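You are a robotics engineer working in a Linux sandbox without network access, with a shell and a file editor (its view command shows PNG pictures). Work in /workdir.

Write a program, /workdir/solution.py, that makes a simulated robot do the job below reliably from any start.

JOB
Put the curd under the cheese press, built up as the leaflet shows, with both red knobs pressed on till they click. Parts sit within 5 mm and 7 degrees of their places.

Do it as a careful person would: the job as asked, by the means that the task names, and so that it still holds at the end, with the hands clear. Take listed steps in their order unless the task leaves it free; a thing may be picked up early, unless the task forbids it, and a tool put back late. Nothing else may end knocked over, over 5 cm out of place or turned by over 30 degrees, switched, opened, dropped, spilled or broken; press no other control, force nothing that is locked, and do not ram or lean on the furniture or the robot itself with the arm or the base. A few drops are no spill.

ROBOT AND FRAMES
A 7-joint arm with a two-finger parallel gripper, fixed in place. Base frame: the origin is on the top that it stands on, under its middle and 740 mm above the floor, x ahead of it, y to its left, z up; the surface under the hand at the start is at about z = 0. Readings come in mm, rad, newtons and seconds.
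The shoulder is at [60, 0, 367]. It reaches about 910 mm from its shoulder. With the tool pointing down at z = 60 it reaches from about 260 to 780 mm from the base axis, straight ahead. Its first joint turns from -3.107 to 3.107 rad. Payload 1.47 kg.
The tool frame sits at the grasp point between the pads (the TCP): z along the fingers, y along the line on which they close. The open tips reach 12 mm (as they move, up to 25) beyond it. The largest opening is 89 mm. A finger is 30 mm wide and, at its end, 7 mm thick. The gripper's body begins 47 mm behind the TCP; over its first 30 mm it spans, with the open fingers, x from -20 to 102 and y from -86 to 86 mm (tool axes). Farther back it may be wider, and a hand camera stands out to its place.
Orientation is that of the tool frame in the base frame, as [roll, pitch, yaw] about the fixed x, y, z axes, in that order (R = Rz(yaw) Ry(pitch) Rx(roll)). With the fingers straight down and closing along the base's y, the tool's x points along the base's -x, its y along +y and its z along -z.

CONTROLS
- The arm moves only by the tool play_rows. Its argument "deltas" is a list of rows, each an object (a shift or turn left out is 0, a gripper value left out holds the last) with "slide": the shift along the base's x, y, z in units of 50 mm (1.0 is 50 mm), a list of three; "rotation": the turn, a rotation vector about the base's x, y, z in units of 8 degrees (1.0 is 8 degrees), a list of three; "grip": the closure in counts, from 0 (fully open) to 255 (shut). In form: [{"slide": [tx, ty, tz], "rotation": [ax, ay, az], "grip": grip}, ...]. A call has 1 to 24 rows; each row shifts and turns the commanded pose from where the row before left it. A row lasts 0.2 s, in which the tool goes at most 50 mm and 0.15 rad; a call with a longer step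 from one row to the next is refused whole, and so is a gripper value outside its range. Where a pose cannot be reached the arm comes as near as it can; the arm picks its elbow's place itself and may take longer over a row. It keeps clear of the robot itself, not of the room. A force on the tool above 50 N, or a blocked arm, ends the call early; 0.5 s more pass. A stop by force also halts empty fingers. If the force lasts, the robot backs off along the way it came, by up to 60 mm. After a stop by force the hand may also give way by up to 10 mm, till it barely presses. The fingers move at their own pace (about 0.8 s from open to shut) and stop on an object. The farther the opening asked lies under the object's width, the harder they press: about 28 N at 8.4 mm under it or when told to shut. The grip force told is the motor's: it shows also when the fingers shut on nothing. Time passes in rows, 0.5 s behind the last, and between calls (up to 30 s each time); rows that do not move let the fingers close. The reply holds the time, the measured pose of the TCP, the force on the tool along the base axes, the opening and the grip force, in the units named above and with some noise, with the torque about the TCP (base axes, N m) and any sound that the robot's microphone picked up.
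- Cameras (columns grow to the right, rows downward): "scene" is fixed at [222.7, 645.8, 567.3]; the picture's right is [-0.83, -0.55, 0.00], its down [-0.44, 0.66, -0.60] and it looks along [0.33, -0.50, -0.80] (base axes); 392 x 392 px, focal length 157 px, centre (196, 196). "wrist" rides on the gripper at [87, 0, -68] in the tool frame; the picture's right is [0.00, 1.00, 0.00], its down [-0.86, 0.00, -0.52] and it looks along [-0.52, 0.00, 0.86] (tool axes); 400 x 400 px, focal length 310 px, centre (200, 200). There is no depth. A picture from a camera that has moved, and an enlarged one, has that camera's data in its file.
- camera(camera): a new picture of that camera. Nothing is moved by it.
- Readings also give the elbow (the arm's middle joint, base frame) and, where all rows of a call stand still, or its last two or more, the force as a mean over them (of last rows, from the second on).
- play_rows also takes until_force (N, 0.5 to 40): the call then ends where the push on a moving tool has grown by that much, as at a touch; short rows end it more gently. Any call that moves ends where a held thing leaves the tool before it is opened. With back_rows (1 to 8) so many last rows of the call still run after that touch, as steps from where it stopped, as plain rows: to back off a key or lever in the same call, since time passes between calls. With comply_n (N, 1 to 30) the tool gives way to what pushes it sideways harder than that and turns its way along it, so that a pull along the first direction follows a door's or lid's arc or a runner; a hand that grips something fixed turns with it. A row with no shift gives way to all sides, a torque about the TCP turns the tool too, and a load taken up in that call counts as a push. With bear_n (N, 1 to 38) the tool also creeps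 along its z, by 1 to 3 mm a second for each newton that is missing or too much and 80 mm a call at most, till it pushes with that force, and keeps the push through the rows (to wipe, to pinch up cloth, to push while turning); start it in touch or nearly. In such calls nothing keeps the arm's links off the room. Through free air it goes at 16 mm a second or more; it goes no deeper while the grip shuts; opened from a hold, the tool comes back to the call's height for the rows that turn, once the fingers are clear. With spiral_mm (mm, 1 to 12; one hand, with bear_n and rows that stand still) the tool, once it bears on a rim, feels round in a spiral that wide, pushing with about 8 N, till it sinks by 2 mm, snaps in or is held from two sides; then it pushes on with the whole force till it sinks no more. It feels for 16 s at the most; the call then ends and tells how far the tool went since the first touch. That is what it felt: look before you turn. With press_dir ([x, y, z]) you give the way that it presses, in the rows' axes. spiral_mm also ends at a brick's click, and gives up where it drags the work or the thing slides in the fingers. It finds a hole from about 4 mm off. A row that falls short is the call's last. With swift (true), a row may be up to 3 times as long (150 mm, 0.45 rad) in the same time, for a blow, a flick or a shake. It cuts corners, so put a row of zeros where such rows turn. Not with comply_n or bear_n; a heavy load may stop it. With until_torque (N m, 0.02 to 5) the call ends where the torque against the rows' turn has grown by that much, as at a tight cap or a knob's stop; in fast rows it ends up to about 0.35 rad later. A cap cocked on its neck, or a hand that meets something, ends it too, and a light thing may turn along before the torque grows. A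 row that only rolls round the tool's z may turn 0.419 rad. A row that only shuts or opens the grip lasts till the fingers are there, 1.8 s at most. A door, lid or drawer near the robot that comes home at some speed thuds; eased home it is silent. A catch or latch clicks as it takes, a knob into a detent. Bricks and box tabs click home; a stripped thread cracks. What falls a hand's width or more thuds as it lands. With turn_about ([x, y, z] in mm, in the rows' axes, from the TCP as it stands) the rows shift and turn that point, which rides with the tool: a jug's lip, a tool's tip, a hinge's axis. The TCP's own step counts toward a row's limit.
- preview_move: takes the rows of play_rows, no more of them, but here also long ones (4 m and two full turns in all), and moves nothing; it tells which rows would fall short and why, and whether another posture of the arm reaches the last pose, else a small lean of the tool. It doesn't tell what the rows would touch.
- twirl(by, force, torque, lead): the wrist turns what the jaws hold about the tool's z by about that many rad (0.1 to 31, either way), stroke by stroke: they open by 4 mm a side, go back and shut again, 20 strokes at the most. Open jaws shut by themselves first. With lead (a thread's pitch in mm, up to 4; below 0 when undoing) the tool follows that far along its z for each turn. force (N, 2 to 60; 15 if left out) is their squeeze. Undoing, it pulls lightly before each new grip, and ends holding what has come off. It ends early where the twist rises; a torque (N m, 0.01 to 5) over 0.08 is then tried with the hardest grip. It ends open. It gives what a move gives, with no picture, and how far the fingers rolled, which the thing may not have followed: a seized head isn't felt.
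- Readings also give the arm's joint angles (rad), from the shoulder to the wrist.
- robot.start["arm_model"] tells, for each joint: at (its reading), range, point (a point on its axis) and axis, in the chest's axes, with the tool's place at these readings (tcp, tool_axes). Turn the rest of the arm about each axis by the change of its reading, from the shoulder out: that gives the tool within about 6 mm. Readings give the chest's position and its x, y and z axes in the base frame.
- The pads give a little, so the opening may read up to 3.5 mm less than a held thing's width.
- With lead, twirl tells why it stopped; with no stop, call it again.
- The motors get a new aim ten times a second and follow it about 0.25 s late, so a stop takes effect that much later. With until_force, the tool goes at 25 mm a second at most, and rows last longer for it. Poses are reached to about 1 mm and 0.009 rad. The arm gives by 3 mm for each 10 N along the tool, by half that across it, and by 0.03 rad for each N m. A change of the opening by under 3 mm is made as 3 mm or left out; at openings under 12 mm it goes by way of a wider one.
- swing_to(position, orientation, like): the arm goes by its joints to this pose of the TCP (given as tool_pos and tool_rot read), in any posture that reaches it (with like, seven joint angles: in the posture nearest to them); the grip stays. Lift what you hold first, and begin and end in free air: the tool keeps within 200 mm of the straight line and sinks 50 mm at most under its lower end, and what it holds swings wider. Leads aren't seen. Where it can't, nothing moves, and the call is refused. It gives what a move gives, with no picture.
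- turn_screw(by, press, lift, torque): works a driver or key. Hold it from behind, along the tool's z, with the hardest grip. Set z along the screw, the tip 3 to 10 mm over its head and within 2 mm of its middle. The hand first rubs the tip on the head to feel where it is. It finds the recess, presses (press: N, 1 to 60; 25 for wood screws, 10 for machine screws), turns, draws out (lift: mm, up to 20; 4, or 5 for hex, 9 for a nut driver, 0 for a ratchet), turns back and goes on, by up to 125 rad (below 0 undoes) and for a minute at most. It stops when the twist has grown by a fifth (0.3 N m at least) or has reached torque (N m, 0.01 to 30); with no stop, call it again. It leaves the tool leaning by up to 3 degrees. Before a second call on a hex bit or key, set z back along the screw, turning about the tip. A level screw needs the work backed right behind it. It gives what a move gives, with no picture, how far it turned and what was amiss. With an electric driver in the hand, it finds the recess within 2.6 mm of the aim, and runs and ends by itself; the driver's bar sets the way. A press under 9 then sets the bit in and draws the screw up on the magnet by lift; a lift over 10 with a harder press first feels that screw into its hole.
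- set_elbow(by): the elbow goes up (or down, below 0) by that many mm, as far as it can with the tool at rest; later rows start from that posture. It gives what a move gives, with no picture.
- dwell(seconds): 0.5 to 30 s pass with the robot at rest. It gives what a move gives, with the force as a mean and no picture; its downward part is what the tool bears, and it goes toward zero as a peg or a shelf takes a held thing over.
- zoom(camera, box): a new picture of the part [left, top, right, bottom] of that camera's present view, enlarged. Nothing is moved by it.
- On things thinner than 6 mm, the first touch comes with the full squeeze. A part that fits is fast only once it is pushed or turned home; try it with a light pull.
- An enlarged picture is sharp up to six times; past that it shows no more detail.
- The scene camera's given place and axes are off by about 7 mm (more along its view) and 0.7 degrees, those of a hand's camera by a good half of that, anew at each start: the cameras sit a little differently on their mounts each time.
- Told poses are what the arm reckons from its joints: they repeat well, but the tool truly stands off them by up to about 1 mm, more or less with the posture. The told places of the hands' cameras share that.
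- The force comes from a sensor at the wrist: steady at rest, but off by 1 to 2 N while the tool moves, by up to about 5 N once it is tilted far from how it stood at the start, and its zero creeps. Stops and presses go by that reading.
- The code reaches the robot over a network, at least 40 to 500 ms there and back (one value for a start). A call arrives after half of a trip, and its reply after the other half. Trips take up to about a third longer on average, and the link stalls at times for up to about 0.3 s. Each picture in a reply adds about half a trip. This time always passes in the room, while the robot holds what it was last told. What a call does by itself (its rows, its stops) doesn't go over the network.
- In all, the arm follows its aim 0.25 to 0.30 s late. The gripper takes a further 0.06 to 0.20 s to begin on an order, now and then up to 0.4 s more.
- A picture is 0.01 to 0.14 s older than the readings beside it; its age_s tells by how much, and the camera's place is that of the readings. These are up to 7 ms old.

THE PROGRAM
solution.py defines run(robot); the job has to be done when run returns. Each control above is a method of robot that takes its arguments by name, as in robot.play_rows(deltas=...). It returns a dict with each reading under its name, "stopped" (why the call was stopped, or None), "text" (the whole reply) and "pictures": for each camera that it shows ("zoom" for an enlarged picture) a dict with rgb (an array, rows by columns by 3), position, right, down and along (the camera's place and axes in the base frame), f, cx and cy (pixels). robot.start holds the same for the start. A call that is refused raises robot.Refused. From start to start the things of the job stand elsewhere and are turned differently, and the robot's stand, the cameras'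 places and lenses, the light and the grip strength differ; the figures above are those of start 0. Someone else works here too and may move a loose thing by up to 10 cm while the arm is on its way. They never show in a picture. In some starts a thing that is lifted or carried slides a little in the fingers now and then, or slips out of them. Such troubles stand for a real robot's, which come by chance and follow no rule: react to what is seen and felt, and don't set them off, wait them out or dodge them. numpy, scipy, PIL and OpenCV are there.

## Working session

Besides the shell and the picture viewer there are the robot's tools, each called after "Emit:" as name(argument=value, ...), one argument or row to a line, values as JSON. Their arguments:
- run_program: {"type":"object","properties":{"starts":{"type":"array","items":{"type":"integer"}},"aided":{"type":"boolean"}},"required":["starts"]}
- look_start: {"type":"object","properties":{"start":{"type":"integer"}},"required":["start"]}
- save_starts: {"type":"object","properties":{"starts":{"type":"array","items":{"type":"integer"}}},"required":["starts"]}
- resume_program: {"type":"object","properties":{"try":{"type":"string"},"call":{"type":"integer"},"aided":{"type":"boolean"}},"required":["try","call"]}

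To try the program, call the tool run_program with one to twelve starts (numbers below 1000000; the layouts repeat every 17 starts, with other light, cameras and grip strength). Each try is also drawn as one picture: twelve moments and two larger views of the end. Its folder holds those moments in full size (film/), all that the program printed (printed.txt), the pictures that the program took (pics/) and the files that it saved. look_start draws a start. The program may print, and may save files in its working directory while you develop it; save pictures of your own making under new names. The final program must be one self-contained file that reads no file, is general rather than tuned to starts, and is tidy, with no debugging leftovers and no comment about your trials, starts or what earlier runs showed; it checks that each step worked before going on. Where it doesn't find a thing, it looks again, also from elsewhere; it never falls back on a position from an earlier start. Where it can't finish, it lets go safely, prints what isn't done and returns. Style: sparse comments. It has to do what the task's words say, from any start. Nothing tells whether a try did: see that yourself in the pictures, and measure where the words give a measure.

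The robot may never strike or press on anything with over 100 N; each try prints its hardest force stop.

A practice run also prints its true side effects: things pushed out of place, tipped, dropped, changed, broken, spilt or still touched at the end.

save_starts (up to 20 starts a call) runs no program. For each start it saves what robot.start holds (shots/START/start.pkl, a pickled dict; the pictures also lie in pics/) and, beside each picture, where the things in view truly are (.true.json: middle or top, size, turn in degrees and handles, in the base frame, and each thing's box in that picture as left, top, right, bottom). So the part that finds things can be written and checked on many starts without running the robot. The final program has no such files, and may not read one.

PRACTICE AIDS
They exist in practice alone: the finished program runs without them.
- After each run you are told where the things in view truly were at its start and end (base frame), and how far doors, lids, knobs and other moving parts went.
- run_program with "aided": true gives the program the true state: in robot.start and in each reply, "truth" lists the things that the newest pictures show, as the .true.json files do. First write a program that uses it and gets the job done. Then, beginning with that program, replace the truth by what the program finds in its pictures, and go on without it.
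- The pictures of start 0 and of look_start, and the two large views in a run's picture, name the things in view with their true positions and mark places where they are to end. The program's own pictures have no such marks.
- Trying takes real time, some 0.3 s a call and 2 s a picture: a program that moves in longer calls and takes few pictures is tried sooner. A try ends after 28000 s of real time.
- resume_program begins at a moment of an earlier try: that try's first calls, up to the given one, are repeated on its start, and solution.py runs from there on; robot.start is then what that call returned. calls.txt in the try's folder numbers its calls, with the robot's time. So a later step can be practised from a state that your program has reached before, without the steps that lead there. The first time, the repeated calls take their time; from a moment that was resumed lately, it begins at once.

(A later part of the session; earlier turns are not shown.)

```bash
cd /workdir/dev; cat c_arm.py
```

```text
# ---------------------------------------------------------------- the arm's own shape

FULL_OPEN = 88.8
UPPER_ARM, FOREARM = np.hypot(52.5, 293), np.hypot(77.5, 342.5)
WRIST_BEHIND, WRIST_ASIDE = 246.8, 76.0
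CAMERA_MOUNT = Pose((86.1, -0.15, -68.8), np.array([[0, 1, 0], [-0.8557, 0, -0.5174], [-0.5174, 0, 0.8557]]).T)


def tip_reach(opening):
    return float(np.interp(opening, [0, 30, 44, 58, 72, 89], [25, 25, 23.8, 21.8, 18.5, 12.3]))


def grip_counts(opening):
    return int(round(np.interp(opening, [0, 10, 19, 30, 72, FULL_OPEN], [255, 226, 200, 170, 50, 0])))


def finger_boxes(opening):
    y, tip = opening / 2, tip_reach(opening)
    return [Box((-16, min(s * y, s * (y + thick)), tip - 60), (16, max(s * y, s * (y + thick)), end))
            for s in (-1, 1) for thick, end in ((8, tip + 1), (15, tip - 15))]


def hand_spheres(opening, closing_to=None):
    """Rows of x, y, z and radius in the tool frame; the radii include a margin."""
    y, tip = opening / 2, tip_reach(closing_to or opening)
    rows = [(88, 0, -72, 25), (70, 0, -98, 14), (52, 0, -118, 14), (-42, 0, -95, 23), (-42, 0, -125, 23),
            (0, 0, -66, 23), (0, 0, -100, 34), (0, 0, -190, 60)]
    for s in (-1, 1):
        rows += [(x, s * (y + b), tip, 1) for x in (-14, 0, 14) for b in (0.5, 6.5)]
        rows += [(x, s * (y + 3.5), tip - z, 4.5) for x in (-11, 0, 11) for z in (6, 14)]
        rows += [(x, s * (y + 7), tip - z, 9) for x in (-8, 8) for z in (25, 37)]
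        rows += [(0, s * (y + 12), tip - 50, 15), (0, s * (y + 29), tip - 68, 14), (0, s * (y + 33), tip - 85, 14)]
        rows += [(x, s * 41, -56, 13) for x in (-11, 11)]
        rows += [(0, s * 30, -70, 26), (0, s * 26, -100, 34), (0, s * 20, -135, 42)]
    return np.array(rows, float)


def arm_posture(P, R):
    """For tool poses, with the elbow up: the spare reach, the last joint's angle and spheres round the links."""
    def dot(a, b):
        return (a * b).sum(-1)

    def angle(a, b, about):
        return np.arctan2(dot(np.cross(a, b), about), dot(a, b))

    z = R[:, None, :, 2]
    foot = P[:, None] - WRIST_BEHIND * z
    x0 = unit(np.cross(np.cross(UP, foot - SHOULDER), z))

    def solve(swing):
        x6 = x0 * np.cos(swing)[..., None] + np.cross(z, x0) * np.sin(swing)[..., None]
        wrist = foot + WRIST_ASIDE * x6
        span = np.linalg.norm(wrist - SHOULDER, axis=-1)
        out = unit((wrist - SHOULDER) * [1, 1, 0])
        lean = np.arctan2(radius(wrist), wrist[..., 2] - SHOULDER[2])
        up = lean - np.arccos(np.clip((UPPER_ARM ** 2 + span ** 2 - FOREARM ** 2) / (2 * UPPER_ARM * span), -1, 1))
        fore = lean + np.arccos(np.clip((FOREARM ** 2 + span ** 2 - UPPER_ARM ** 2) / (2 * FOREARM * span), -1, 1))
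        fore = fore + np.arctan2(77.5, 342.5)
        elbow = SHOULDER + UPPER_ARM * (out * np.sin(up)[..., None] + UP * np.cos(up)[..., None])
        z5 = out * np.sin(fore)[..., None] + UP * np.cos(fore)[..., None]
        return x6, np.cross(z, x6), z5, np.cross(UP, out), wrist, elbow, span, up

    swings = np.linspace(-2.2, 2.2, 23)
    _, y6, z5, *_ = solve(np.tile(swings, (len(P), 1)))
    bends = angle(z5, z, y6)
    cost = dot(y6, z5) ** 2 + (0.15 * swings) ** 2 + np.minimum(bends, 0) ** 2
    i, k = np.arange(len(P)), cost[:, 1:-1].argmin(1) + 1
    before, here, after = cost[i, k - 1], cost[i, k], cost[i, k + 1]
    share = np.clip(0.5 * (before - after) / (before + after - 2 * here + 1e-12), -1, 1)
    x6, y6, z5, side, wrist, elbow, span, up = (a[:, 0] for a in solve((swings[k] + 0.2 * share)[:, None]))
    twist = angle(-x6, R[:, :, 0], z[:, 0])
    # Bent back past the forearm's line, the wrist may flip over.
    spare = np.min([UPPER_ARM + FOREARM - span, (span - 205) / 3, (up + 0.7) * 100, radius(wrist) - 110,
                    (2.88 - np.abs(twist)) * 100, (bends[:, len(swings) // 2] + 0.25) * 50], axis=0)
    centres = [foot[:, 0], wrist, elbow, elbow - 50 * side, (elbow + SHOULDER) / 2]
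    centres += [wrist - d * z5 - e * y6 for d, e in ((0, 50), (60, 52), (115, 25), (175, 0), (240, 0))]
    return spare, twist, np.stack(centres, 1), vec(54, 56, 72, 68, 70, 55, 50, 56, 56, 62)


def clearance(P, R, spheres, things, load=None, posture=None, least_spare=3.0):
    """The least gap for each tool pose, or -99 out of reach. A load is a set of points in the tool frame."""
    spare, _, links, link_radii = posture or arm_posture(P, R)
    if load is not None:
        spheres = np.vstack([spheres, np.c_[load, np.zeros(len(load))]])
    points = np.concatenate([np.einsum('nij,mj->nmi', R, spheres[:, :3]) + P[:, None], links], 1)
    radii = np.broadcast_to(np.r_[spheres[:, 3], link_radii], points.shape[:2])
    gaps = np.minimum(points[..., 2] - radii, 40)
    for thing in things:
        near = np.linalg.norm(points - thing.middle, axis=-1) - radii - thing.shape.reach < gaps
        if near.any():
            gaps[near] = np.minimum(gaps[near], thing.distance(points[near]) - radii[near])
    return np.where(spare > least_spare, gaps.min(1), -99)


def stack(poses):
    return np.array([a.p for a in poses]), np.array([a.R for a in poses])


def eased(length, turning, pace=1.0):
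    """Shares of a leg at which its rows end: slow at both ends."""
    rows = max(length / 42, turning / 0.125) / pace
    steps = np.ones(int(np.ceil(rows + min(2.4, 2 * rows))) or 1)
    for i, share in enumerate((0.25, 0.6)[:(len(steps) - 1) // 2]):
        steps[i] = steps[-1 - i] = share
    return np.cumsum(steps) / steps.sum()


def straight(start, end, pace=1.0):
    shift, rotvec = end.p - start.p, turn_between(start.R, end.R)
    return [Pose(start.p + s * shift, turn(s * rotvec) @ start.R)
            for s in eased(np.linalg.norm(shift), np.linalg.norm(rotvec), pace)]


def arm_coordinates(pose):
    """Radius, bearing and height, then yaw, pitch and roll against the arm's plane."""
    R = spin(-bearing(pose.p)) @ pose.R @ np.diag([1.0, -1.0, -1.0])
    roll, pitch, yaw = Rotation.from_matrix(R).as_euler('yxz')[[1, 0, 2]]
    return vec(radius(pose.p), bearing(pose.p), pose.p[2], yaw, pitch, roll)


def from_arm_coordinates(rows):
    r, heading, z, yaw, pitch, roll = rows.T
    R = spin(heading) @ Rotation.from_euler('yxz', np.c_[pitch, roll, yaw]).as_matrix() @ np.diag([1.0, -1.0, -1.0])
    return np.c_[SHOULDER[0] + r * np.cos(heading), SHOULDER[1] + r * np.sin(heading), z], R


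def sweep(start, end, pace=1.0):
    """A leg that goes round the shoulder, so that the last joint stays within its range."""
    a, b = arm_coordinates(start), arm_coordinates(end)
    P, R = from_arm_coordinates(a + np.outer(np.linspace(0, 1, 13), b - a))
    length = 12 * np.linalg.norm(np.diff(P, axis=0), axis=1).max()
    turning = 12 * max(np.linalg.norm(turn_between(u, v)) for u, v in zip(R, R[1:]))
    return [Pose(*pair) for pair in zip(*from_arm_coordinates(a + np.outer(eased(length, turning, pace), b - a)))]


def lifted(pose, height):
    """The pose raised to this height, or as far towards it as the arm reaches with ease."""
    poses = [pose.raised(d) for d in np.linspace(0, max(0, height - pose.p[2]), 12)]
    spare = arm_posture(*stack(poses))[0]
    good = spare > min(11, spare[0] - 1)
    return poses[-1 if good.all() else max(0, good.argmin() - 1)]


def routes(start, end, pace):
    """Ways from start to end: direct, over the top, and round by places in between."""
    yield sweep(start, end, pace)
    low = max(start.p[2], end.p[2])
    heights = [low] + [z for z in (100, 140, 190, 250, 310, 350, 390, 430, 480, 540, 600) if z > low + 15]
    dice = np.random.default_rng(0)
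    plans = [(z, z, None) for z in heights] + [(z, z, (inner, z)) for inner in (540, 430) for z in heights]
    plans += [(*dice.uniform(0, 400, 2), (dice.uniform(380, 640), dice.uniform(150, 560))) for _ in range(120)]
    for rise, fall, middle in plans:
        stops = [lifted(start, rise), lifted(end, fall)]
        if middle:
            rows = np.array([arm_coordinates(stop) for stop in stops])
            rows[:, 0], rows[:, 2], rows[:, 4:] = np.clip(rows[:, 0], 380, middle[0]), middle[1], rows[:, 4:] * 0.4
            stops[1:1] = [Pose(*pair) for pair in zip(*from_arm_coordinates(rows))]
        legs = [sweep(a, b, pace) for a, b in zip(stops, stops[1:])]
        yield sum(legs, straight(start, stops[0], pace)) + straight(stops[-1], end, pace)


def find_route(start, end, spheres, things, load=None, pace=1.0):
    """The first route with a good margin, else the one with the best margin."""
    least_spare = min(3, arm_posture(*stack([start, end]))[0].min() - 2)
    ends = clearance(*stack([start, end]), spheres, things, load, least_spare=least_spare)
    best, best_gap = None, -3
    for route in routes(start, end, pace):
        P, R = stack([start] + route)
        P, R = np.vstack([P[1:], (P[1:] + P[:-1]) / 2]), np.vstack([R[1:], R[1:]])
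        wanted = np.full(len(P), 18.0)
        for pose, gap in zip((start, end), ends):
            wanted = np.minimum(wanted, gap - 1 + 0.25 * np.hypot(*(P - pose.p)[:, :2].T)
                                + 25 * np.linalg.norm(R - pose.R, axis=(1, 2)))
        gaps = clearance(P, R, spheres, things, load, least_spare=least_spare)
        if (gaps >= wanted).all():
            return route
        if gaps[gaps < wanted].min() > max(best_gap, 3):
            best, best_gap = route, gaps[gaps < wanted].min()
    if best is None:
        raise Trouble('no free way for the arm')
    return best


# ---------------------------------------------------------------- moving the arm

FELL_SHORT = 'the arm fell short of its aim'


class Arm:
    def __init__(self, robot):
        self.robot, self.clicks = robot, 0
        self.note(robot.start)
        self.aim = self.pose
        self.opening = self.width

    def note(self, reply):
        self.reply = reply
        self.pose = Pose(reply['tool_pos'], Rotation.from_euler('xyz', reply['tool_rot']).as_matrix())
        self.width, self.force = reply['width'], vec(*reply['contact_force'])
        self.clicks += any(sound in str(reply.get('heard')) for sound in ('snap', 'click'))
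        return reply

    def follow(self, poses, **options):
        """Runs through these poses; tells why it stopped, if it did."""
        for first in range(0, len(poses), 24):
            batch = [self.aim] + poses[first:first + 24]
            rows = [{'slide': ((b.p - a.p) / 50).tolist(), 'rotation': (np.degrees(turn_between(a.R, b.R)) / 8).tolist()}
                    for a, b in zip(batch, batch[1:])]
            stopped = self.note(self.robot.play_rows(deltas=rows, **options))['stopped']
            astray = (np.linalg.norm(self.pose.p - batch[-1].p) / 6
                      + np.linalg.norm(turn_between(self.pose.R, batch[-1].R)) / 0.06)
            yielding = 'bear_n' in options or 'comply_n' in options
            if astray > 1 + np.linalg.norm(self.force) / 4 and not yielding:
                stopped = stopped or FELL_SHORT
            self.aim = self.pose if stopped or yielding else batch[-1]
            if stopped:
                return stopped
        return None

    def grip(self, opening):
        self.opening = opening
        self.note(self.robot.play_rows(deltas=[{'grip': grip_counts(opening)}]))

    def elbow_aside(self):
        joints = self.reply['joint angles']
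        return UPPER_ARM * abs(np.sin(joints[1]) * np.sin(joints[2]))

    def raise_elbow(self):
        for _ in range(3):
            elbow = vec(*self.reply['elbow'])
            if self.elbow_aside() < 30 or np.linalg.norm(self.note(self.robot.set_elbow(by=80))['elbow'] - elbow) < 20:
                break

    def wrist_flipped(self):
        joints = self.reply['joint angles']
        return joints[5] < 0 and abs(joints[4]) > 1.5

    def tangled(self):
        return self.wrist_flipped() or abs(self.reply['joint angles'][2]) > 1.7

    def travel(self, route):
        """Follows a route in stretches, since the elbow drifts aside on long ones."""
        flipped = self.wrist_flipped()
        for first in range(0, len(route), 6):
            stopped = self.follow(route[first:first + 6])
            if stopped:
                return stopped
            self.raise_elbow()
            if self.wrist_flipped() and not flipped or self.elbow_aside() > 150:
                return FELL_SHORT
        return None

    def untangle(self, height, route_to):
        """Rises over everything and swings the joints back into their plain posture."""
        heading = float(bearing(self.pose.p))
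        plain = [Pose(SHOULDER * [1, 1, 0] + spin(heading) @ vec(reach, 0, height + 30), hand_turn(heading))
                 for reach in (470, 420, 520, 380)]
        if not self.wrist_flipped():
            self.travel(route_to(plain[0]))
        for _ in range(4):
            rise = height - self.aim.p[2]
            if rise > 20:
                R = turn(-rise / 450 * spin(heading)[:, 1]) @ self.aim.R @ spin(-0.2 * self.reply['joint angles'][6])
                self.travel(straight(self.aim, Pose(self.aim.p + UP * rise, R), 0.7))
        for pose in plain:
            try:
                self.note(self.robot.swing_to(position=pose.p.tolist(), orientation=[np.pi, 0, heading],
                                              like=[heading, 0, 0, 1.7, 0, 1.45, 0]))
                self.aim = self.pose
                return
            except self.robot.Refused:
                self.travel(sweep(self.aim, pose, 0.7))

    def shift(self, by, pace=1.0):
        return self.follow(straight(self.aim, self.aim.shifted(by), pace))

    def feel(self, direction, legs, force, **options):
        """Goes this way in legs, pairs of a length and a step, until the push grows by the force."""
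        steps = np.concatenate([np.full(int(np.ceil(length / step)), length / np.ceil(length / step))
                                for length, step in legs if length > 0])
        return self.follow([self.aim.shifted(direction * d) for d in np.cumsum(steps)], until_force=force, **options)

    def feel_round(self):
        """Feels for the hole in a spiral and pushes down into it."""
        self.follow([self.aim] * 2, bear_n=9, spiral_mm=4, press_dir=[0, 0, -1])

    def steer(self, point, target, within=0.45):
        """Brings a point that rides with the tool to the target, making up for the arm's sag and slack."""
        for _ in range(3):
            miss = target - self.pose.at(point)
            if np.linalg.norm(miss * [1, 1, 0.4]) < within:
                break
            stopped = self.shift(miss * 0.85)
            if stopped:
                return stopped
        return None
```

```bash
cd /workdir/dev; cat d_vis.py e_find.py
```

```text
# ---------------------------------------------------------------- pictures

LEVEL, LEANING, PERCHED = (30, 30, 1.5, 0.002, 0.002, 0.3), (20, 20, 2, 0.3, 0.3, 0.3), (30, 30, 20, 0.4, 0.4, 0.4)


class View:
    """A picture with its camera. The mount is the camera's measured offset from its told place."""

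    def __init__(self, picture, mount=None, opening=None):
        axes = np.c_[picture['right'], picture['down'], picture['along']]
        self.told = Pose(picture['position'], Rotation.from_matrix(axes).as_matrix())
        self.camera = self.told @ mount if mount else self.told
        self.tool = self.told @ CAMERA_MOUNT.inverse()
        self.f, self.centre = picture['f'], vec(picture['cx'], picture['cy']) - 0.5
        self.size = picture['rgb'].shape[0]
        self.colour = cv2.GaussianBlur(np.log(picture['rgb'].astype(np.float32) + 20), (0, 0), 0.9)
        self.gx, self.gy = (cv2.Sobel(self.colour, -1, *order, scale=0.125) for order in ((1, 0), (0, 1)))
        self.fingers = [] if opening is None else finger_boxes(opening)

    def project(self, points):
        local = self.camera.local(points)
        depth = np.maximum(local[..., 2], 1)
        return self.centre + self.f * local[..., :2] / depth[..., None], depth

    def shows(self, points, things=()):
        flat = points.reshape(-1, 3)
        uv, depth = self.project(flat)
        seen = (depth > 30) & (uv > 2).all(1) & (uv < self.size - 3).all(1)
        for box in self.fingers:
            local = self.tool.local(flat[seen])
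            seen[seen] = ~box.blocks(local, self.tool.local(self.camera.p) - local)
        for thing in things:
            if seen.any():
                rays, to = unit(flat[seen] - self.camera.p), thing.middle - self.camera.p
                if (to @ to - (rays @ to) ** 2).min() < thing.shape.reach ** 2:
                    seen[seen] = ~thing.hides(flat[seen], self.camera.p)
        return seen.reshape(points.shape[:-1])

    @staticmethod
    def sample(image, uv):
        flat = uv.reshape(-1, 2).astype(np.float32)
        grid = np.vstack([flat, np.zeros((-len(flat) % 512 + 512, 2), np.float32)]).reshape(-1, 512, 2)
        values = cv2.remap(image, grid, None, cv2.INTER_LINEAR, borderMode=cv2.BORDER_REPLICATE)
        return values.reshape(-1, *image.shape[2:])[:len(flat)].reshape(uv.shape[:-1] + image.shape[2:])

    def tints(self, points):
        """Log red and log blue against green, and the brightness, at these points."""
        red, green, blue = np.moveaxis(self.sample(self.colour, self.project(points)[0]), -1, 0)
        return red - green, blue - green, green

    def normals(self, points, tangents):
        uv, depth = self.project(points)
        along = unit(self.project(points + tangents)[0] - uv)
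        return uv, np.stack([-along[..., 1], along[..., 0]], -1), depth

    def contrast(self, uv, normals):
        """The change of colour along the normals, and how much like a clean edge that is, from 0 to 1."""
        gx, gy = self.sample(self.gx, uv), self.sample(self.gy, uv)
        across = ((gx * normals[..., :1] + gy * normals[..., 1:]) ** 2).sum(-1)
        total = (gx * gx + gy * gy).sum(-1) + 1e-9
        return np.sqrt(across), across / (across + 0.022 ** 2) * (across / total) ** 8

    def edge_field(self, blur):
        """The edges as vectors at twice their normals' angle, blurred by so many pixels."""
        xx, xy, yy = ((a * b).sum(-1) for a, b in ((self.gx, self.gx), (self.gx, self.gy), (self.gy, self.gy)))
        field = np.dstack([xx - yy, 2 * xy]) / (xx + yy + 0.022 ** 2)[..., None]
        return cv2.GaussianBlur(field, (0, 0), blur) * max(1.0, blur / 2)

    def edges_near(self, uv, normals, spread):
        """Offsets in pixels of the edges along each normal, and their weights, which fall off with the spread."""
        stride = max(1.0, spread / 6)
        count = int(2.5 * spread / stride) + 2
        offsets = np.arange(-count, count + 1) * stride
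        slope, quality = self.contrast(uv[:, None] + offsets[:, None] * normals[:, None], normals[:, None])
        before, here, after = slope[:, :-2], slope[:, 1:-1], slope[:, 2:]
        peaks = (here > before) & (here >= after)
        places = offsets[1:-1] + np.where(peaks, 0.5 * stride * (after - before) / (2 * here - before - after + 1e-9), 0)
        return places, peaks * quality[:, 1:-1] * np.exp(-0.5 * (places / spread) ** 2)


def visible_edges(thing, view, others):
    """The thing's edge points and directions, in its own frame, that this view shows."""
    points, tangents = thing.shape.outline(thing.pose.local(view.camera.p))
    seen = view.shows(thing.pose.at(points), [thing, *others])
    return points[seen], tangents[seen]


def edge_pull(view, points, tangents, spread):
    """For each point: how far its edge is off in pixels, with what weight, and the pixels per mm of its shift."""
    uv, normals, depth = view.normals(points, tangents)
    spread = max(0.8, spread * view.f / np.median(depth))
    places, weights = view.edges_near(uv, normals, spread)
    total = weights.sum(1)
    miss = (weights * places).sum(1) / (total + 1e-9)
    gain = np.c_[normals * view.f, -((uv - view.centre) * normals).sum(1)] / depth[:, None] @ view.camera.R.T
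    return miss, total / (total + 0.25) / spread ** 2, gain, weights.max(1)


def match(thing, views, others=()):
    """The share of the thing's visible edges that the pictures bear out."""
    hits = []
    for view in views:
        points, tangents = visible_edges(thing, view, others)
        if len(points):
            hits.extend(edge_pull(view, thing.pose.at(points), tangents @ thing.pose.R.T, 0.5)[3])
    return np.sum(hits) / (len(hits) + 4)


def fit(thing, views, others=(), spread=4.0, loose=LEVEL, axes=EYE, rounds=10, pivot=None):
    """Draws the thing's edges onto those of the pictures.

    Loose bounds the shifts of its pivot along the axes and its turns about them."""
    frame, pivot = np.kron(np.eye(2), axes), thing.shape.middle if pivot is None else pivot
    stiffness, moved = frame * (4 / np.square(loose)) @ frame.T, np.zeros(6)
    for i, width in enumerate(np.r_[np.geomspace(spread, 0.4, rounds - 2), 0.4, 0.4]):
        if i % 3 == 0:
            outlines = [visible_edges(thing, view, others) for view in views]
        middle, normal, pull = thing.pose.at(pivot), stiffness, -stiffness @ moved
        for view, (points, tangents) in zip(views, outlines):
            if len(points):
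                points = thing.pose.at(points)
                miss, weight, gain, _ = edge_pull(view, points, tangents @ thing.pose.R.T, width)
                weight *= min(1.0, thing.shape.trust / len(points))
                jacobian = np.c_[gain, np.cross(points - middle, gain)]
                normal = normal + jacobian.T * weight @ jacobian
                pull = pull + jacobian.T @ (weight * miss)
        step = 1.4 ** (i < rounds - 2) * np.linalg.solve(normal, pull)
        if thing.shape.round:
            step[3:] -= (step[3:] @ thing.pose.axis) * thing.pose.axis
        moved += step
        R = turn(step[3:]) @ thing.pose.R
        thing = thing.moved_to(Pose(middle + step[:3] - R @ pivot, R))
    return thing


def find_board(views):
    """The board's rough place, from its blue in pictures laid flat. None if they don't show it."""
    cell, half = 6.0, 170
    axis = np.arange(-half, half + 1) * cell
    ground = np.stack(np.broadcast_arrays(axis[None], axis[:, None], BOARD_TOP), -1)
    evidence = np.zeros(ground.shape[:2], np.float32)
    for view in views:
        red, blue, _ = view.tints(ground)
        evidence += view.shows(ground) * (1.0 * (blue - red > 0.12) * (red < -0.05) - 1.0 * (blue - red < -0.4))
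    evidence, best = np.clip(evidence, -1, 1), (0, None)
    patch = ground[half - 80:half + 81, half - 80:half + 81]
    for yaw in np.radians(np.arange(0, 360, 2)):
        x, y, _ = np.moveaxis(patch @ spin(yaw), -1, 0)
        outside = np.maximum(np.abs(x) - 390, np.abs(y + 60) - 160)
        pattern = np.where((np.abs(x) < 120) & (np.abs(y) < 75), -1, (outside < 0) - 0.5 * (np.abs(outside - 20) < 20))
        _, score, _, (i, j) = cv2.minMaxLoc(cv2.filter2D(evidence, -1, pattern.astype(np.float32)))
        if score > best[0]:
            best = score, Pose((axis[i], axis[j], 0), spin(yaw))
    return best[1] if best[0] > 2000 else None


def calibrate(views, base, others, mount, spread):
    """Fits the wrist camera's mount and the base's place together, from pictures taken all round the base."""
    stiffness = np.diag(4 / np.square([30, 30, 1, 0.001, 0.001, 0.3, 6, 6, 6, 0.02, 0.02, 0.02]))
    moved = np.zeros(12)
    for width in np.r_[np.geomspace(spread, 0.4, 14), 0.4, 0.4]:
        normal, pull = stiffness.copy(), -stiffness @ moved
        for view in views:
            view.camera = view.told @ mount
            points, tangents = visible_edges(base, view, others)
            if len(points) > 20:
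                points = base.pose.at(points)
                miss, weight, gain, _ = edge_pull(view, points, tangents @ base.pose.R.T, width)
                local = gain @ view.camera.R
                jacobian = np.c_[gain, np.cross(points - base.pose.p, gain), -local,
                                 -np.cross(view.camera.local(points), local)]
                normal += jacobian.T * weight @ jacobian
                pull += jacobian.T @ (weight * miss)
        step = np.linalg.solve(normal, pull)
        moved += step
        base = base.moved_to(Pose(base.pose.p + step[:3], turn(step[3:6]) @ base.pose.R))
        mount = mount @ Pose(step[6:9], turn(step[9:]))
    for view in views:
        view.camera = view.told @ mount
    return base, mount


# ---------------------------------------------------------------- finding things

def tinted(shape, view, points):
    red, blue, _ = view.tints(points)
    return (np.abs(red - shape.tint[0]) < shape.tint[2]) & (np.abs(blue - shape.tint[1]) < shape.tint[3])


def likeness(thing, views, others):
    """How well the pictures bear out the thing's edges and colour, from 0 to 1."""
    score = match(thing, views, others)
    if thing.shape.tint:
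        spots = thing.pose.at(thing.shape.spots)
        hits = np.concatenate([tinted(thing.shape, v, spots)[v.shows(spots, others)] for v in views])
        score *= min(1.0, 1.5 * (hits.sum() + 0.5) / (len(hits) + 1))
    return score


def attitudes(shape, board, tumbled):
    """The rotations in which a part may rest, each with whether it needs an edge to lean on."""
    def all_round(lean, end):
        return [spin(yaw) @ turn(lean * EYE[0]) for yaw in np.arange(0, end, min(0.4, 6 / shape.reach))]

    flat = [EYE] if shape.round else all_round(0, np.pi)
    if tumbled:
        flat += [R @ turn(np.pi * EYE[0]) for R in flat]
        flat += all_round({FOLLOWER: 1.98, PRESS_BAR: 1.85}.get(shape, np.pi / 2), 2 * np.pi)
    if shape is KNOB:
        flat += all_round(np.pi - 0.8, 2 * np.pi) + all_round(0.65, 2 * np.pi)
    result = [(R, False) for R in flat]
    if shape.width < 60 and shape is not ROD:
        most = np.arcsin(min(0.8, BOARD_TOP / shape.width))
        leans = [0.6 * most, most] if most > 0.4 else [0.85 * most]
        for lean, side in itertools.product(leans, range(8)):
            hinge = board.pose.R @ spin(side * np.pi / 4)[:, 0]
            result += [(turn(lean * hinge) @ R, True) for R in ([EYE] if shape.round else all_round(0, np.pi)[::2])]
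    return result


def support(points, board, base):
    """The height of the table, the board or the base under these points."""
    height = np.zeros(points.shape[:-1])
    for thing in (board, base):
        slab = thing.shape.solids[0]
        over = (np.abs(thing.pose.local(points) - slab.middle) < slab.half)[..., :2].all(-1)
        height[over] = thing.pose.p[2] + 2 * slab.half[2]
    return height


def resting(shape, places, views, board, base, tumbled):
    """For each attitude, where the part's origin is when it rests with its middle over one of the places."""
    if shape.tint:
        spots = (places + UP * support(places, board, base)[:, None])[:, None] + shape.spots[::2]
        places = places[sum((tinted(shape, view, spots) & view.shows(spots)).sum(1) for view in views) > 1]
    under = support(places, board, base)
    beside = np.max([support(places + step, board, base) for step in circle(shape.width, 0, 8)], axis=0) > under
    for R, leaning in attitudes(shape, board, tumbled):
        keep = beside if leaning else slice(None)
        origins = places[keep] - R @ shape.middle
        origins[:, 2] = under[keep] - (shape.skin @ R[2]).min()
        yield R, origins


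def guesses(thing, views, others, options, count, alike, coloured=True):
    """The poses among the options, pairs of a rotation and origins, whose outlines stand out most."""
    shape, found, fields = thing.shape, [], {}
    for R, origins in options:
        if coloured and shape.tint and len(origins):
            spots = origins[:, None] + shape.spots[::2] @ R.T
            seen = [view.shows(spots) for view in views]
            hits = sum((tinted(shape, view, spots) & mask).sum(1) for view, mask in zip(views, seen))
            origins = origins[hits > 0.4 * np.sum(seen, axis=(0, 2)) + 1]
        if not len(origins):
            continue
        total, weight = np.zeros(len(origins)), np.zeros(len(origins))
        for view in views:
            rows = np.flatnonzero(view.shows(origins[:, None] + shape.ends @ R.T).any(1))
            if len(rows):
                eye = (view.camera.p - origins[rows].mean(0)) @ R
                points, tangents = shape.outline(eye)
                chosen = np.flatnonzero(~thing.moved_to(Pose()).hides(points, eye))
                chosen = chosen[np.linspace(0, len(chosen) - 1, 56).astype(int)]
                outline = origins[rows, None] + points[chosen] @ R.T
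                uv, n, depth = view.normals(outline, tangents[chosen] @ R.T)
                if view not in fields:
                    fields[view] = view.edge_field(min(8, max(1.0, 2 * view.f / np.median(depth))))
                field, seen = view.sample(fields[view], uv), view.shows(outline)
                agreement = field[..., 0] * (n[..., 0] ** 2 - n[..., 1] ** 2) + 2 * field[..., 1] * n[..., 0] * n[..., 1]
                total[rows] += (agreement * seen).sum(1)
                weight[rows] += seen.sum(1)
        scores = total / (weight + 30)
        for _ in range(4):
            best = scores.argmax()
            if scores[best] > 0.05:
                found.append((scores[best], thing.moved_to(Pose(origins[best], R))))
            scores[np.linalg.norm(origins - origins[best], axis=1) < 25] = 0
    kept = []
    for _, guess in sorted(found, key=lambda pair: -pair[0]):
        skin = guess.pose.at(shape.skin)
        free = all((other.distance(skin) < -3).mean() < 0.1 and other.distance(guess.middle) > 0 for other in others)
        if free and sum(np.linalg.norm(guess.middle - k.middle) < 25 for k in kept) < alike:
            kept.append(guess)
        if len(kept) == count:
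            break
    return kept


def search(thing, views, others, options, count=12, alike=4):
    """The best fit among the options, with its likeness."""
    best = 0.0, None
    for guess in guesses(thing, views, others, options, count, alike):
        near = [view for view in views if view.shows(guess.pose.at(thing.shape.skin)).mean() > 0.15]
        if near:
            level = abs(guess.pose.axis[2]) > 0.999
            guess = fit(guess, near, others, 3, LEVEL if level else LEANING, rounds=8)
            score = likeness(guess, near, others) * (1 if level else 0.93)
            best = max(best, (score, guess), key=lambda pair: pair[0])
    return best


def grid(frame, low, high, step=4.0):
    x, y = np.meshgrid(np.arange(low[0], high[0], step), np.arange(low[1], high[1], step))
    return frame.at(np.c_[x.ravel(), y.ravel(), 0 * x.ravel()]) * [1, 1, 0]


def find_held(part, pinch, tool, views, others, sag=5.0):
    """The held part near where it was taken or, if that is clearly better, slid in the fingers; with its match."""
    hinge, pivot = tool.R[:, 1], part.pose.at(pinch)
    level = unit(np.cross(hinge, UP))
    axes = np.c_[level, hinge, np.cross(level, hinge)]
    swing = 0.012 if part.shape is ROD and pinch[2] > 200 else 0.08

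    def settle(guess, spread):
        found = fit(guess, views, others, spread, (1.6, 0.6, sag, 0.03, swing, 0.06), axes, pivot=pinch)
        away = np.linalg.norm((found.pose.at(pinch) - pivot) @ axes * [1, 1, 1.5 / sag])
        away += 2 / swing * np.linalg.norm(turn_between(part.pose.R, found.pose.R))
        return match(found, views, others) - 0.012 * away, found

    best = settle(part, 2.5)
    if best[0] < 0.62:
        places = pivot + np.array(list(itertools.product(range(-6, 7, 2), [0], np.arange(-5, 3) * 0.4 * sag))) @ axes.T
        yaws = [0] if part.shape.round else np.arange(-0.2, 0.21, 0.04)
        turns = [turn(pitch * hinge) @ turn(yaw * axes[:, 2]) @ part.pose.R
                 for pitch in np.arange(-8, 9) * swing / 2 for yaw in yaws]
        for guess in guesses(part, views, [], [(R, places - R @ pinch) for R in turns], 10, 10, False):
            score, found = settle(guess, 1.5)
            best = max(best, (score - 0.03, found), key=lambda pair: pair[0])
    return best
```

```bash
cd /workdir/dev; cat f_plan.py g_bench.py
```

```text
# ---------------------------------------------------------------- choosing grasps

HOVER, LIFT = 85.0, 30.0
WEIGHTS = (LARGE, MEDIUM, SMALL)
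TWO_WAYS_UP = (TIE_BAR, *WEIGHTS)


class Hold:
    """A way to hold a part: the tool's pose in the part's frame, the width between the pads, and a cost.

    The pads meet the contact point so far from their tips (bite) and from their middle (aside)."""

    def __init__(self, contact, width, R, bite, aside, cost, tight=False):
        self.tool = Pose(contact - R @ vec(aside, 0, tip_reach(width) - bite), R)
        self.contact, self.width, self.aside, self.cost, self.tight = contact, width, aside, cost, tight
        self.pitch = np.arctan2(R[2, 0], -R[2, 2]) if abs(R[2, 1]) < 0.5 else np.pi


def holds(shape, lying=False):
    all_round = np.radians(np.arange(-180, 180, 7.5))
    steep = all_round[(all_round > -0.55) & (all_round < 0.95)]
    half_turn = all_round[24:]

    def family(contact, width, bites, yaws=(0,), pitches=steep, asides=(0,), cost=0.0, frame=EYE):
        return [Hold(vec(*contact), width, frame @ hand_turn(yaw, pitch), bite, aside,
                     cost + 0.25 * (bites[0] - bite) + 0.3 * abs(aside), aside != 0)
                for yaw, pitch, bite, aside in itertools.product(yaws, pitches, bites, asides)]

    def from_above(top, width, depths, yaw=0.0, cost=0.0):
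        """Holds over a top edge; the less of the pads they cover, the more they cost."""
        pad = np.array(list(itertools.product(np.arange(-14.5, 15), [0], -np.arange(0.5, 30))))
        for pitch, depth in itertools.product(steep, depths):
            R = hand_turn(yaw, pitch)
            under = (pad @ R[2]).min() + depth - 0.5 - pad @ R[2]
            aside, _, z = pad[under > 0].mean(0)
            shortfall = 30 * depths[0] / (under > 0).sum() - 1
            yield Hold(top - UP * under[under > 0].mean(), width, R, -z, aside,
                       cost + 0.6 + shortfall * (8 if shape is DISH else 4))

    def by_wall(r, z, width, depths, yaws=(0,), cost=0.0):
        return [hold for yaw in yaws for side in (-r, r)
                for hold in from_above(spin(yaw) @ vec(0, side, z), width, depths, yaw, cost)]

    def across(length, bites):
        line = np.outer(np.arange(length) + 0.5, UP)
        result = []
        for hold in family(UP * length / 2, 2 * shape.width, bites, pitches=all_round, asides=(0, -4, 4, -8, 8, -11, 11)):
            x, _, z = hold.tool.local(line).T
            covered = ((np.abs(x) < 13) & (z < tip_reach(hold.width) - 2)).sum()
            hold.cost += 12 / max(covered, 1)
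            result += [hold] * int(covered >= 5)
        return result

    if shape is DISH:
        return by_wall(53.8, 20, 4.5, (14.5, 12, 9))
    if shape is RACK:
        return [*from_above(UP * 14, 5, (10, 8)), *by_wall(48.5, 26, 6, (17, 11, 7), half_turn[::2], 3)]
    if shape is HOOP:
        return by_wall(42, 75, 6, (22, 17, 12))
    if shape is FOLLOWER:
        return family((0, 0, 47), 36, (13, 8, 4), pitches=all_round)
    if shape is ROD:
        return across(230, (5, 2)) + across(130, (5,)) if lying else family((0, 0, 215), 16, (10, 5, 2))
    if shape is PRESS_BAR:
        return family((0, 0, 45), 10, (15, 8), half_turn)
    if shape is TIE_BAR:
        return [*from_above(vec(25, 0, 14), 28, (14, 11)), *from_above(UP * 14, 28, (14, 11), cost=3)]
    if shape is KNOB:
        return across(16, (8, 5.5, 3, 0.5, -2)) + family((0, 0, 10), 20, (8, 5, 2), (0, np.pi), [0], (0, -5, 5), 3,
                                                         turn(np.pi / 2 * EYE[0]))
    return across(shape.height, shape.height / 2 - vec(2.5, 5, 7.5, 10))


HOLDS = {shape: holds(shape) for shape in (DISH, RACK, HOOP, FOLLOWER, ROD, PRESS_BAR, TIE_BAR, LARGE, MEDIUM, SMALL, KNOB)}
LYING_ROD_HOLDS = holds(ROD, True)


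def lookalikes(shape, pose):
    """The poses in which the part looks as it does in this one."""
    turns = [EYE, spin(np.pi)]
    if shape.round:
        heading = np.arctan2(pose.axis[1], pose.axis[0]) if np.hypot(*pose.axis[:2]) > 0.03 else bearing(pose.p)
        pose = Pose(pose.p, leaning_to(pose.axis) @ spin(heading) if pose.axis[2] > 0 else
                    leaning_to(-pose.axis) @ hand_turn(heading))
        turns = spin(np.radians(np.arange(0, 360, 15)))
    poses = [pose @ Pose(R=R) for R in turns]
    if shape in TWO_WAYS_UP:
        poses += [p @ Pose(2 * shape.middle, hand_turn(0)) for p in poses]
    return poses


def opening_for(width, play):
    return min(FULL_OPEN, max(width + 2 * play, 14))


def hold_costs(shape, choices, poses, things, play, rise):
    """The cost of each hold with the part in each pose: of coming and going along the fingers, and of rising."""
    costs = np.full((len(choices), len(poses)), np.inf)
    (tool_p, tool_R), (part_p, part_R) = stack([hold.tool for hold in choices]), stack(poses)
    P, R = np.einsum('kij,nj->nki', part_R, tool_p) + part_p, np.einsum('kij,njl->nkil', part_R, tool_R)
    widths, part = vec(*(hold.width for hold in choices))[:, None], Thing('', shape, Pose())
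    for width in np.unique(widths):
        i, k = np.nonzero((widths == width) & (R[..., 2, 2] < -0.3) & (R[..., 2, 0] > -0.65)
                          & (np.abs(R[..., 2, 1]) < 0.7))
        spheres, shut = hand_spheres(opening_for(width, play), width), hand_spheres(width)[8:]
        own = (part.distance(np.einsum('nij,mj->nmi', tool_R, spheres[:, :3]) + tool_p[:, None]) - spheres[:, 3]).min(1)
        i, k = i[own[i] > 0], k[own[i] > 0]
        gaps, spare = np.full(len(i), 40.0), np.full(len(i), 99.0)
        for back, up in ((0, 0), (8, 0), (35, 0), (60, 0), (HOVER, 0), (0, rise / 2), (0, rise)):
            if len(i):
                p, r = P[i, k] - back * R[i, k, :, 2] + up * UP, R[i, k]
                posture = arm_posture(p, r)
                gap = clearance(p, r, spheres if back or up else np.vstack([spheres, shut]), things, posture=posture)
                gaps = np.minimum(gaps, gap if back or up else np.where(gap > 0.8, 4 + 3 * gap, 0))
                spare = np.minimum(spare, posture[0])
                keep = gaps > 1
                i, k, gaps, spare = i[keep], k[keep], gaps[keep], spare[keep]
        if len(i):
            twist = arm_posture(P[i, k], R[i, k])[1]
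            costs[i, k] = (30 / gaps + 40 / spare + 3 * np.arccos(np.clip(-R[i, k, 2, 2], -1, 1)) ** 2
                           + 8 * R[i, k, 2, 1] ** 2 + 0.05 * twist ** 4 + 0.1 * np.abs(twist))
    return costs


class Grasp:
    """A hold, with the part's pose where it is picked and where it is put."""

    def __init__(self, cost, hold, start, goal, play):
        self.cost, self.hold, self.start, self.goal = cost, hold, start, goal
        self.opening = opening_for(hold.width, play)
        self.tool = start @ hold.tool
        self.hover = self.tool.shifted(-HOVER * self.tool.axis)


class Picks:
    """The ways to pick a part up where it lies. They favour the hand's present turn and shun holds that failed."""

    def __init__(self, part, things, hand=None, shunned=()):
        self.shape, self.things, self.hand = part.shape, things, hand
        self.holds = LYING_ROD_HOLDS if part.shape is ROD and part.pose.tilt > 0.5 else HOLDS[part.shape]
        self.shunned = [hold for hold in shunned if hold in self.holds]
        self.starts, self.tiers = lookalikes(part.shape, part.pose), {}

    def tier(self, tight):
        if tight not in self.tiers:
            play, choices = (3 if tight else 6), [h for h in self.holds if tight or not h.tight]
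            costs = hold_costs(self.shape, choices, self.starts, self.things, play, LIFT)
            usable = np.flatnonzero(np.isfinite(costs).any(1))
            choices, costs = [choices[n] for n in usable], costs[usable]
            if self.hand is not None and choices:
                costs += 1.5 * np.array([[np.abs(s.R @ h.tool.R - self.hand).sum() > 0.15 for s in self.starts]
                                         for h in choices])
            extra = [h.cost + 2 * tight + 3 * sum(h.width == s.width and abs(h.pitch - s.pitch) < 0.2 for s in self.shunned)
                     for h in choices]
            self.tiers[tight] = play, choices, costs + vec(*extra)[:, None]
        return self.tiers[tight]

    def ease(self):
        """The cost of the best pick."""
        cost = self.tier(False)[2].min(initial=np.inf)
        return cost if cost < 9 else min(cost, self.tier(True)[2].min(initial=np.inf))

    def towards(self, goals, rise=LIFT, pitches=(-4, 4), things=None):
        """The best grasp that takes the part to one of the goals, or None."""
        best = None
        for tight in (False, True):
            if best and best.cost < 15:
                break
            play, choices, picks = self.tier(tight)
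            rows = [n for n in np.argsort(picks.min(1)) if pitches[0] < choices[n].pitch < pitches[1]
                    and any((goal.R @ choices[n].tool.R)[2, 2] < -0.3 for goal in goals)][:90]
            if rows:
                places = hold_costs(self.shape, [choices[n] for n in rows], goals, things or self.things, play, rise)
                totals = picks[rows].min(1) + places.min(1)
                m = totals.argmin()
                if totals[m] < (best.cost if best else np.inf):
                    n = rows[m]
                    best = Grasp(totals[m], choices[n], self.starts[picks[n].argmin()], goals[places[m].argmin()], play)
        return best


def free_spots(shape, board, things):
    """Places on the board with room for the part and the hand, the best first and well apart."""
    room = min(shape.width, 56)
    inset = room + 22
    spots = grid(board.pose, (inset - 390, inset - 220), (391 - inset, 101 - inset), 12)
    low, high = (np.min([t.distance(spots + UP * z) for t in things if t is not board], axis=0) for z in (26, 150))
    low -= room
    scores = np.minimum(low, 60) + 0.4 * np.minimum(high, 130) - 0.3 * np.maximum(np.abs(radius(spots) - 450) - 80, 0)
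    chosen = []
    for n in np.argsort(-scores):
        if low[n] > 12 and len(chosen) < 8 and all(np.linalg.norm(spots[n] - other) > 50 for other in chosen):
            chosen.append(spots[n])
    return chosen


def set_down(picks, spots, lean, useful=None):
    """The best grasp that sets the part down on one of the spots, leaning by this much from upright."""
    shape, best, yaws = picks.shape, None, np.radians(np.arange(-180, 180, 15))
    if 1 < lean < 2:
        yaws = yaws[np.abs(np.abs(yaws) - 1.57) < 0.3 if shape is ROD else np.abs(yaws) < 1.7]
    for spot in spots:
        turns = [spin(bearing(spot) + yaw) @ turn(lean * EYE[1]) @ spin(roll) for yaw in yaws
                 for roll in ((0,) if lean in (0, np.pi) else np.arange(4) * np.pi / 2)]
        goals = [Pose(spot - (R @ shape.middle) * [1, 1, 0] + UP * (BOARD_TOP - (shape.skin @ R[2]).min()), R)
                 for R in turns]
        goals = [goal for goal in goals
                 if all(t.distance(goal.at(shape.skin)).min() > 8 for t in picks.things if t.shape is not BOARD)]
        if useful:
            goals = list(filter(useful, goals))
        if shape in TWO_WAYS_UP:
            goals += [goal @ Pose(2 * shape.middle, hand_turn(0)) for goal in goals]
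        grasp = picks.towards(goals)
        if grasp and (best is None or grasp.cost < best.cost - 2):
            best = grasp
        if best and best.cost < picks.ease() + 10:
            break
    return best


def better_place(part, picks, spots, moved):
    """A grasp that sets the part down more upright than it is or, if it hasn't been moved yet, just nearer."""
    tilt = np.pi - part.pose.tilt if part.shape in TWO_WAYS_UP and part.pose.tilt > 2 else part.pose.tilt
    leans = [0, 0.26, 0.45] + [np.pi / 2, np.pi / 2 + 0.3, np.pi - 0.3, np.pi] * (part.shape in (KNOB, FOLLOWER))
    for lean in leans:
        if lean < tilt - 0.6 or not moved:
            grasp = set_down(picks, spots, lean)
            if grasp:
                return grasp
    return None


class Step:
    """A part's place: off the base's middle, over the base's top, and how far it is guided on the way down."""

    def __init__(self, name, shape, x, seat, guided, pitches=(-0.55, 0.7)):
        self.name, self.shape, self.x, self.seat, self.guided, self.pitches = name, shape, x, seat, guided, pitches


STEPS = [Step('whey dish', DISH, 0, 0, 10), Step('draining rack', RACK, 0, 4, 16), Step('curd hoop', HOOP, 0, 18, 12),
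         Step('follower', FOLLOWER, 0, 63, 30),
         Step('first guide rod', ROD, -ROD_SPAN, -24, 24, (-0.7, 0.7)),
         Step('second guide rod', ROD, ROD_SPAN, -24, 24, (-0.7, 0.7)),
         Step('pressing bar', PRESS_BAR, 0, 122, 111, (-0.55, 0.95)), Step('large weight', LARGE, 0, 138, 60),
         Step('medium weight', MEDIUM, 0, 160, 38), Step('small weight', SMALL, 0, 178, 20),
         Step('tie bar', TIE_BAR, 0, 207.5, 25.5),
         Step('first knob', KNOB, -ROD_SPAN, 221.5, 11.5, (-0.3, 0.3)),
         Step('second knob', KNOB, ROD_SPAN, 221.5, 11.5, (-0.3, 0.3))]


# ---------------------------------------------------------------- keeping track of the things

SURE, LIKELY, FAINT = 0.52, 0.3, 0.14
HOMES = {'first guide rod': Pose((-205, 65, 14)), 'second guide rod': Pose((205, 65, 14)),
         'pressing bar': Pose((335, -40, 24), spin(np.pi / 2)), 'tie bar': Pose((150, -190, 24))}


class Bench:
    """What is known of the things on the table, and the moves and looks that keep it up to date."""

    def __init__(self, robot):
        self.robot, self.arm, self.mount = robot, Arm(robot), Pose()
        self.focal = robot.start['pictures']['wrist']['f']
        self.board, self.holders, self.base, self.leaflet = (
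            Thing(*a) for a in (('board', BOARD), ('holders', HOLDERS), ('base', BASE), ('leaflet', LEAFLET)))
        self.fixtures = [Thing('stand', STAND, Pose()), self.board, self.holders, self.base, self.leaflet]
        self.parts = [Thing(step.name, step.shape) for step in STEPS]
        self.held, self.in_hand, self.droop, self.moved = None, None, 0.0, set()
        self.sides = itertools.cycle((0, 0.9, -0.9, 0.45, 1.8, -0.45, -1.8))

    def things(self, *but):
        return [t for t in self.fixtures + self.parts if t.pose is not None and t is not self.held and t not in but]

    def ideal(self, n):
        return Pose(self.base.pose.at((STEPS[n].x, 0, BASE_HEIGHT + STEPS[n].seat)), spin(self.base.pose.yaw))

    def check(self, stopped):
        if stopped:
            raise Trouble(stopped)

    def route_to(self, target):
        arm = self.arm
        load = self.in_hand.at(self.held.shape.skin) if self.held else None
        if self.held and self.droop:
            load = np.vstack([load, load - self.droop * arm.pose.R[2]])
        return find_route(arm.aim, target, hand_spheres(arm.opening), self.things(), load, 0.75 if self.held else 1.0)

    def go(self, target):
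        for attempt in range(4):
            if self.arm.tangled() or attempt == 2:
                self.arm.untangle(430 + (self.held.shape.reach / 2 if self.held else 0), self.route_to)
            stopped = self.arm.travel(self.route_to(target))
            if stopped != FELL_SHORT:
                break
        self.check(stopped)

    def picture(self, around=None, reach=0.0):
        """A wrist picture, enlarged round a point if one is given."""
        if around is not None:
            local = (self.arm.pose @ CAMERA_MOUNT @ self.mount).local(around)
            half = int(np.clip(reach * self.focal / local[2], 34, 200))
            left, top = np.clip(200 + self.focal * local[:2] / local[2] - half, 0, 400 - 2 * half).astype(int).tolist()
            picture = self.robot.zoom(camera='wrist', box=[left, top, left + 2 * half, top + 2 * half])['pictures']['zoom']
        else:
            picture = self.robot.camera(camera='wrist')['pictures']['wrist']
        return View(picture, self.mount, self.arm.width)

    def face(self, target, distance, yaw=0.0, pitch=0.5, but=None):
        """Points the wrist camera at the target, as nearly from this side as there is room and a clear sight."""
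        options = list(itertools.product(np.arange(-2.6, 2.7, 0.325), (-0.2, 0, 0.25, 0.5, 0.75), (1, 1.3, 1.7)))
        turns = [hand_turn(bearing(target) + a, b) for a, b, _ in options]
        poses = [Pose(target - R @ CAMERA_MOUNT.at(vec(0, -0.08, 1) * distance * c), R)
                 for R, (_, _, c) in zip(turns, options)]
        gaps, spare = clearance(*stack(poses), hand_spheres(self.arm.opening), self.things()), arm_posture(*stack(poses))[0]
        costs = vec(*(abs(a - yaw) + 2 * abs(b - pitch) + 3 * c for a, b, c in options)) + 20 / np.maximum(spare, 1)
        costs[(gaps < 15) | ((stack(poses)[0][:, 2] < 335) & (self.leaflet.pose is None))] = np.inf
        for n in np.argsort(costs)[:np.isfinite(costs).sum()]:
            eye = poses[n].at(CAMERA_MOUNT.p)
            if not any(thing.hides(target[None], eye)[0] for thing in self.things(but) if thing.distance(target) > 0):
                try:
                    self.route_to(poses[n])
                except Trouble:
                    continue
                self.go(poses[n])
                return True
        return False

    def look(self, target, distance, **side):
        return [self.picture()] if self.face(target, distance, **side) else []

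    def overview(self, yaw=0.0):
        """Pictures of the whole board and the table round it."""
        places = [(-350, -50), (-120, -50), (120, -50), (350, -50), (210, 120), (-210, 120)]
        places = [self.board.pose.at((x, y, 60)) for x, y in places]
        return sum((self.look(place, 400, yaw=yaw) for place in places), [])

    def rise(self):
        """Takes the hand up over everything and turns it to the middle of its last joint's range."""
        arm = self.arm
        self.check(arm.shift(UP * max(0.0, 360 - arm.aim.p[2])))
        twist, top = arm.reply['joint angles'][6], arm.aim
        self.check(arm.follow([Pose(top.p, spin(twist * s) @ top.R) for s in eased(0, abs(twist))]))
        arm.raise_elbow()

    def locate_board(self):
        views = [View(picture) for picture in self.robot.start['pictures'].values()]
        for heading in (0, 0.9, -0.9, None):
            self.board.pose = find_board(views)
            if self.board.pose:
                return
            if heading is not None:
                views += self.look(SHOULDER * [1, 1, 0] + spin(heading) @ vec(450, 0, 14), 500)
        raise Trouble('the board was not found')

    def locate_base(self, views):
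        frame = self.board.pose
        places = grid(frame, (-50, -50), (51, 51)) + UP * BOARD_TOP
        options = [(frame.R @ spin(yaw), places) for yaw in np.arange(-0.1, 0.11, 0.025)]
        guess = guesses(self.base, views, [], options, 1, 1)
        if not guess:
            return False
        base, self.mount = calibrate(views, guess[0], [], self.mount, 7)
        self.base.pose = base.pose
        self.board.pose = self.holders.pose = Pose(base.pose.p * [1, 1, 0], spin(base.pose.yaw))
        return match(base, views) > LIKELY

    def locate_leaflet(self, views):
        places = grid(self.board.pose, (-300, 60), (300, 330), 8)
        options = [(self.board.pose.R @ spin(yaw), places) for yaw in np.arange(-0.52, 0.53, 0.04)]
        score, found = search(self.leaflet, views, self.things(self.board, self.holders), options, 5)
        if score > LIKELY:
            self.leaflet.pose = found.pose
        return score > LIKELY

    def spot(self, part, views, places, tumbled, **effort):
        """Searches the pictures for a part resting at one of the places; tells how sure the find is."""
        options = resting(part.shape, places, views, self.board, self.base, tumbled or part.shape is KNOB)
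        return search(part, views, self.things(part), options, **effort)

    def table(self):
        return grid(self.board.pose, (-540, -255), (560, 270))

    def survey(self):
        """Finds the board, the base, the leaflet and all the parts, and measures the wrist camera's mount."""
        self.rise()
        self.locate_board()
        views = self.overview()
        for yaw in (0.9, -0.9, None):
            if self.locate_base(views) and self.locate_leaflet(views):
                break
            if yaw is None:
                raise Trouble('the base or the leaflet was not found')
            views += self.overview(yaw)
        for part in self.parts:
            if part.name in HOMES:
                found = fit(part.moved_to(self.board.pose @ HOMES[part.name]), views, self.things(), 3)
                part.pose = found.pose if likeness(found, views, self.things()) > LIKELY else None
        for part in sorted(self.parts, key=lambda p: -p.shape.width):
            if part.pose is None:
                score, found = self.spot(part, views, self.table(), False)
                part.pose = found.pose if score > LIKELY else None
        near = sum((self.look(self.base.pose.at(UP * BASE_HEIGHT), 220, yaw=yaw, pitch=0.0)
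                    for yaw in (-2.3, -0.8, 0.8, 2.3)), [])
        base, self.mount = calibrate(views + near, self.base, self.things(self.base), self.mount, 2.5)
        self.base.pose = base.pose
        board = fit(self.board, views, self.things(self.board), 2, (30, 30, 0.01, 1e-4, 1e-4, 0.3))
        self.board.pose = self.holders.pose = board.pose
        for thing in self.parts + [self.leaflet]:
            if thing.pose is not None:
                thing.pose = self.refit(thing, views, 2.5).pose
        for part in self.parts:
            if part.pose is None:
                self.hunt(part, views, self.table())
            elif part.pose.tilt > 0.1 and self.face(part.middle, 150 + part.shape.reach, pitch=0.3, but=part):
                self.confirm(part)

    def refit(self, thing, views, spread):
        others = [other for other in self.things() if other.name != thing.name]
        return fit(thing, views, others, spread, LEVEL if abs(thing.pose.axis[2]) > 0.999 else LEANING)

    def close_ups(self, part, end=235):
        """Enlarged pictures of a part that the wrist camera faces; for a rod also of one end."""
        views = [self.picture(part.middle, part.shape.reach + 22)]
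        return views + [self.picture(part.pose.at(UP * end), 50)] if part.shape is ROD else views

    def confirm(self, part, expected=True, earlier=()):
        """Measures a part that the wrist camera faces; tells whether it is there."""
        views, others = self.close_ups(part) + list(earlier), self.things(part)
        found = self.refit(part, views, 4)
        if part.shape is KNOB or match(found, views, others) < 0.58:
            places = grid(Pose(part.middle), (-14, -14), (15, 15), 2)
            score, rival = self.spot(part, views, places, not expected or part.pose.tilt > 0.8, count=80, alike=80)
            if score > likeness(found, views, others) + 0.06 * (part.shape is not KNOB):
                found = rival
        if match(found, views, others) < 0.58:
            rivals = [fit(start, views, others, spread, PERCHED, rounds=16) for start in (part, found) for spread in (4, 10)]
            found = max([found, *rivals], key=lambda t: likeness(t, views, others) + 0.06 * (t is found))
        stayed = expected and np.linalg.norm(found.middle - part.middle) < 5
        sure = SURE if part.name in HOMES else SURE - 0.12
        there = likeness(found, views, others) > sure or match(found, views, others) > (LIKELY if stayed else 0.65)
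        if there:
            part.pose = found.pose
        return there

    def verify(self, part, pose, expected):
        """Looks closely, from two sides, whether the part is in or near this pose."""
        part.pose, distance = pose, 150 + part.shape.reach
        earlier = self.close_ups(part) if self.face(part.middle, distance, 1.0, 0.2, part) else []
        if not (self.face(part.middle, distance, -1.0, 0.2, part) and self.confirm(part, expected, earlier)):
            part.pose = None
        return part.pose is not None

    def hunt(self, part, views, places):
        """Looks closely at the best finds in these pictures; tells whether one of them is the part."""
        for tumbled in (False, True, True):
            score, found = self.spot(part, views, places, tumbled, alike=6)
            if score > FAINT and self.verify(part, found.pose, False):
                return True
            if found and tumbled:
                places = places[np.hypot(*(places - found.middle)[:, :2].T) > 25]
        return False

    def seek(self, part):
        """Looks for a part round its last known place, then all over the table."""
        n, last, part.pose = self.parts.index(part), part.pose, None
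        known = [self.ideal(n)] + [last] * (last is not None)
        known += [self.board.pose @ HOMES[part.name]] if part.name in HOMES else []
        self.moved.discard(part)
        self.arm.grip(FULL_OPEN)
        views, others = [], self.things()
        for attempt in range(0 if last else 2, 5):
            if attempt < 2:
                middle = last.at(part.shape.middle) * [1, 1, 0]
                views += self.look(middle + UP * 60, 320, yaw=1.2 * attempt)
                places = grid(Pose(middle), (-170, -170), (170, 170))
            else:
                views, places = self.overview(next(self.sides)), self.table()
            for pose in known:
                found = self.refit(part.moved_to(pose), views, 2)
                if likeness(found, views, others) > LIKELY + 0.1 and self.verify(part, found.pose, True):
                    return
            if self.hunt(part, views, places):
                return
        raise Trouble('it was not found')
```

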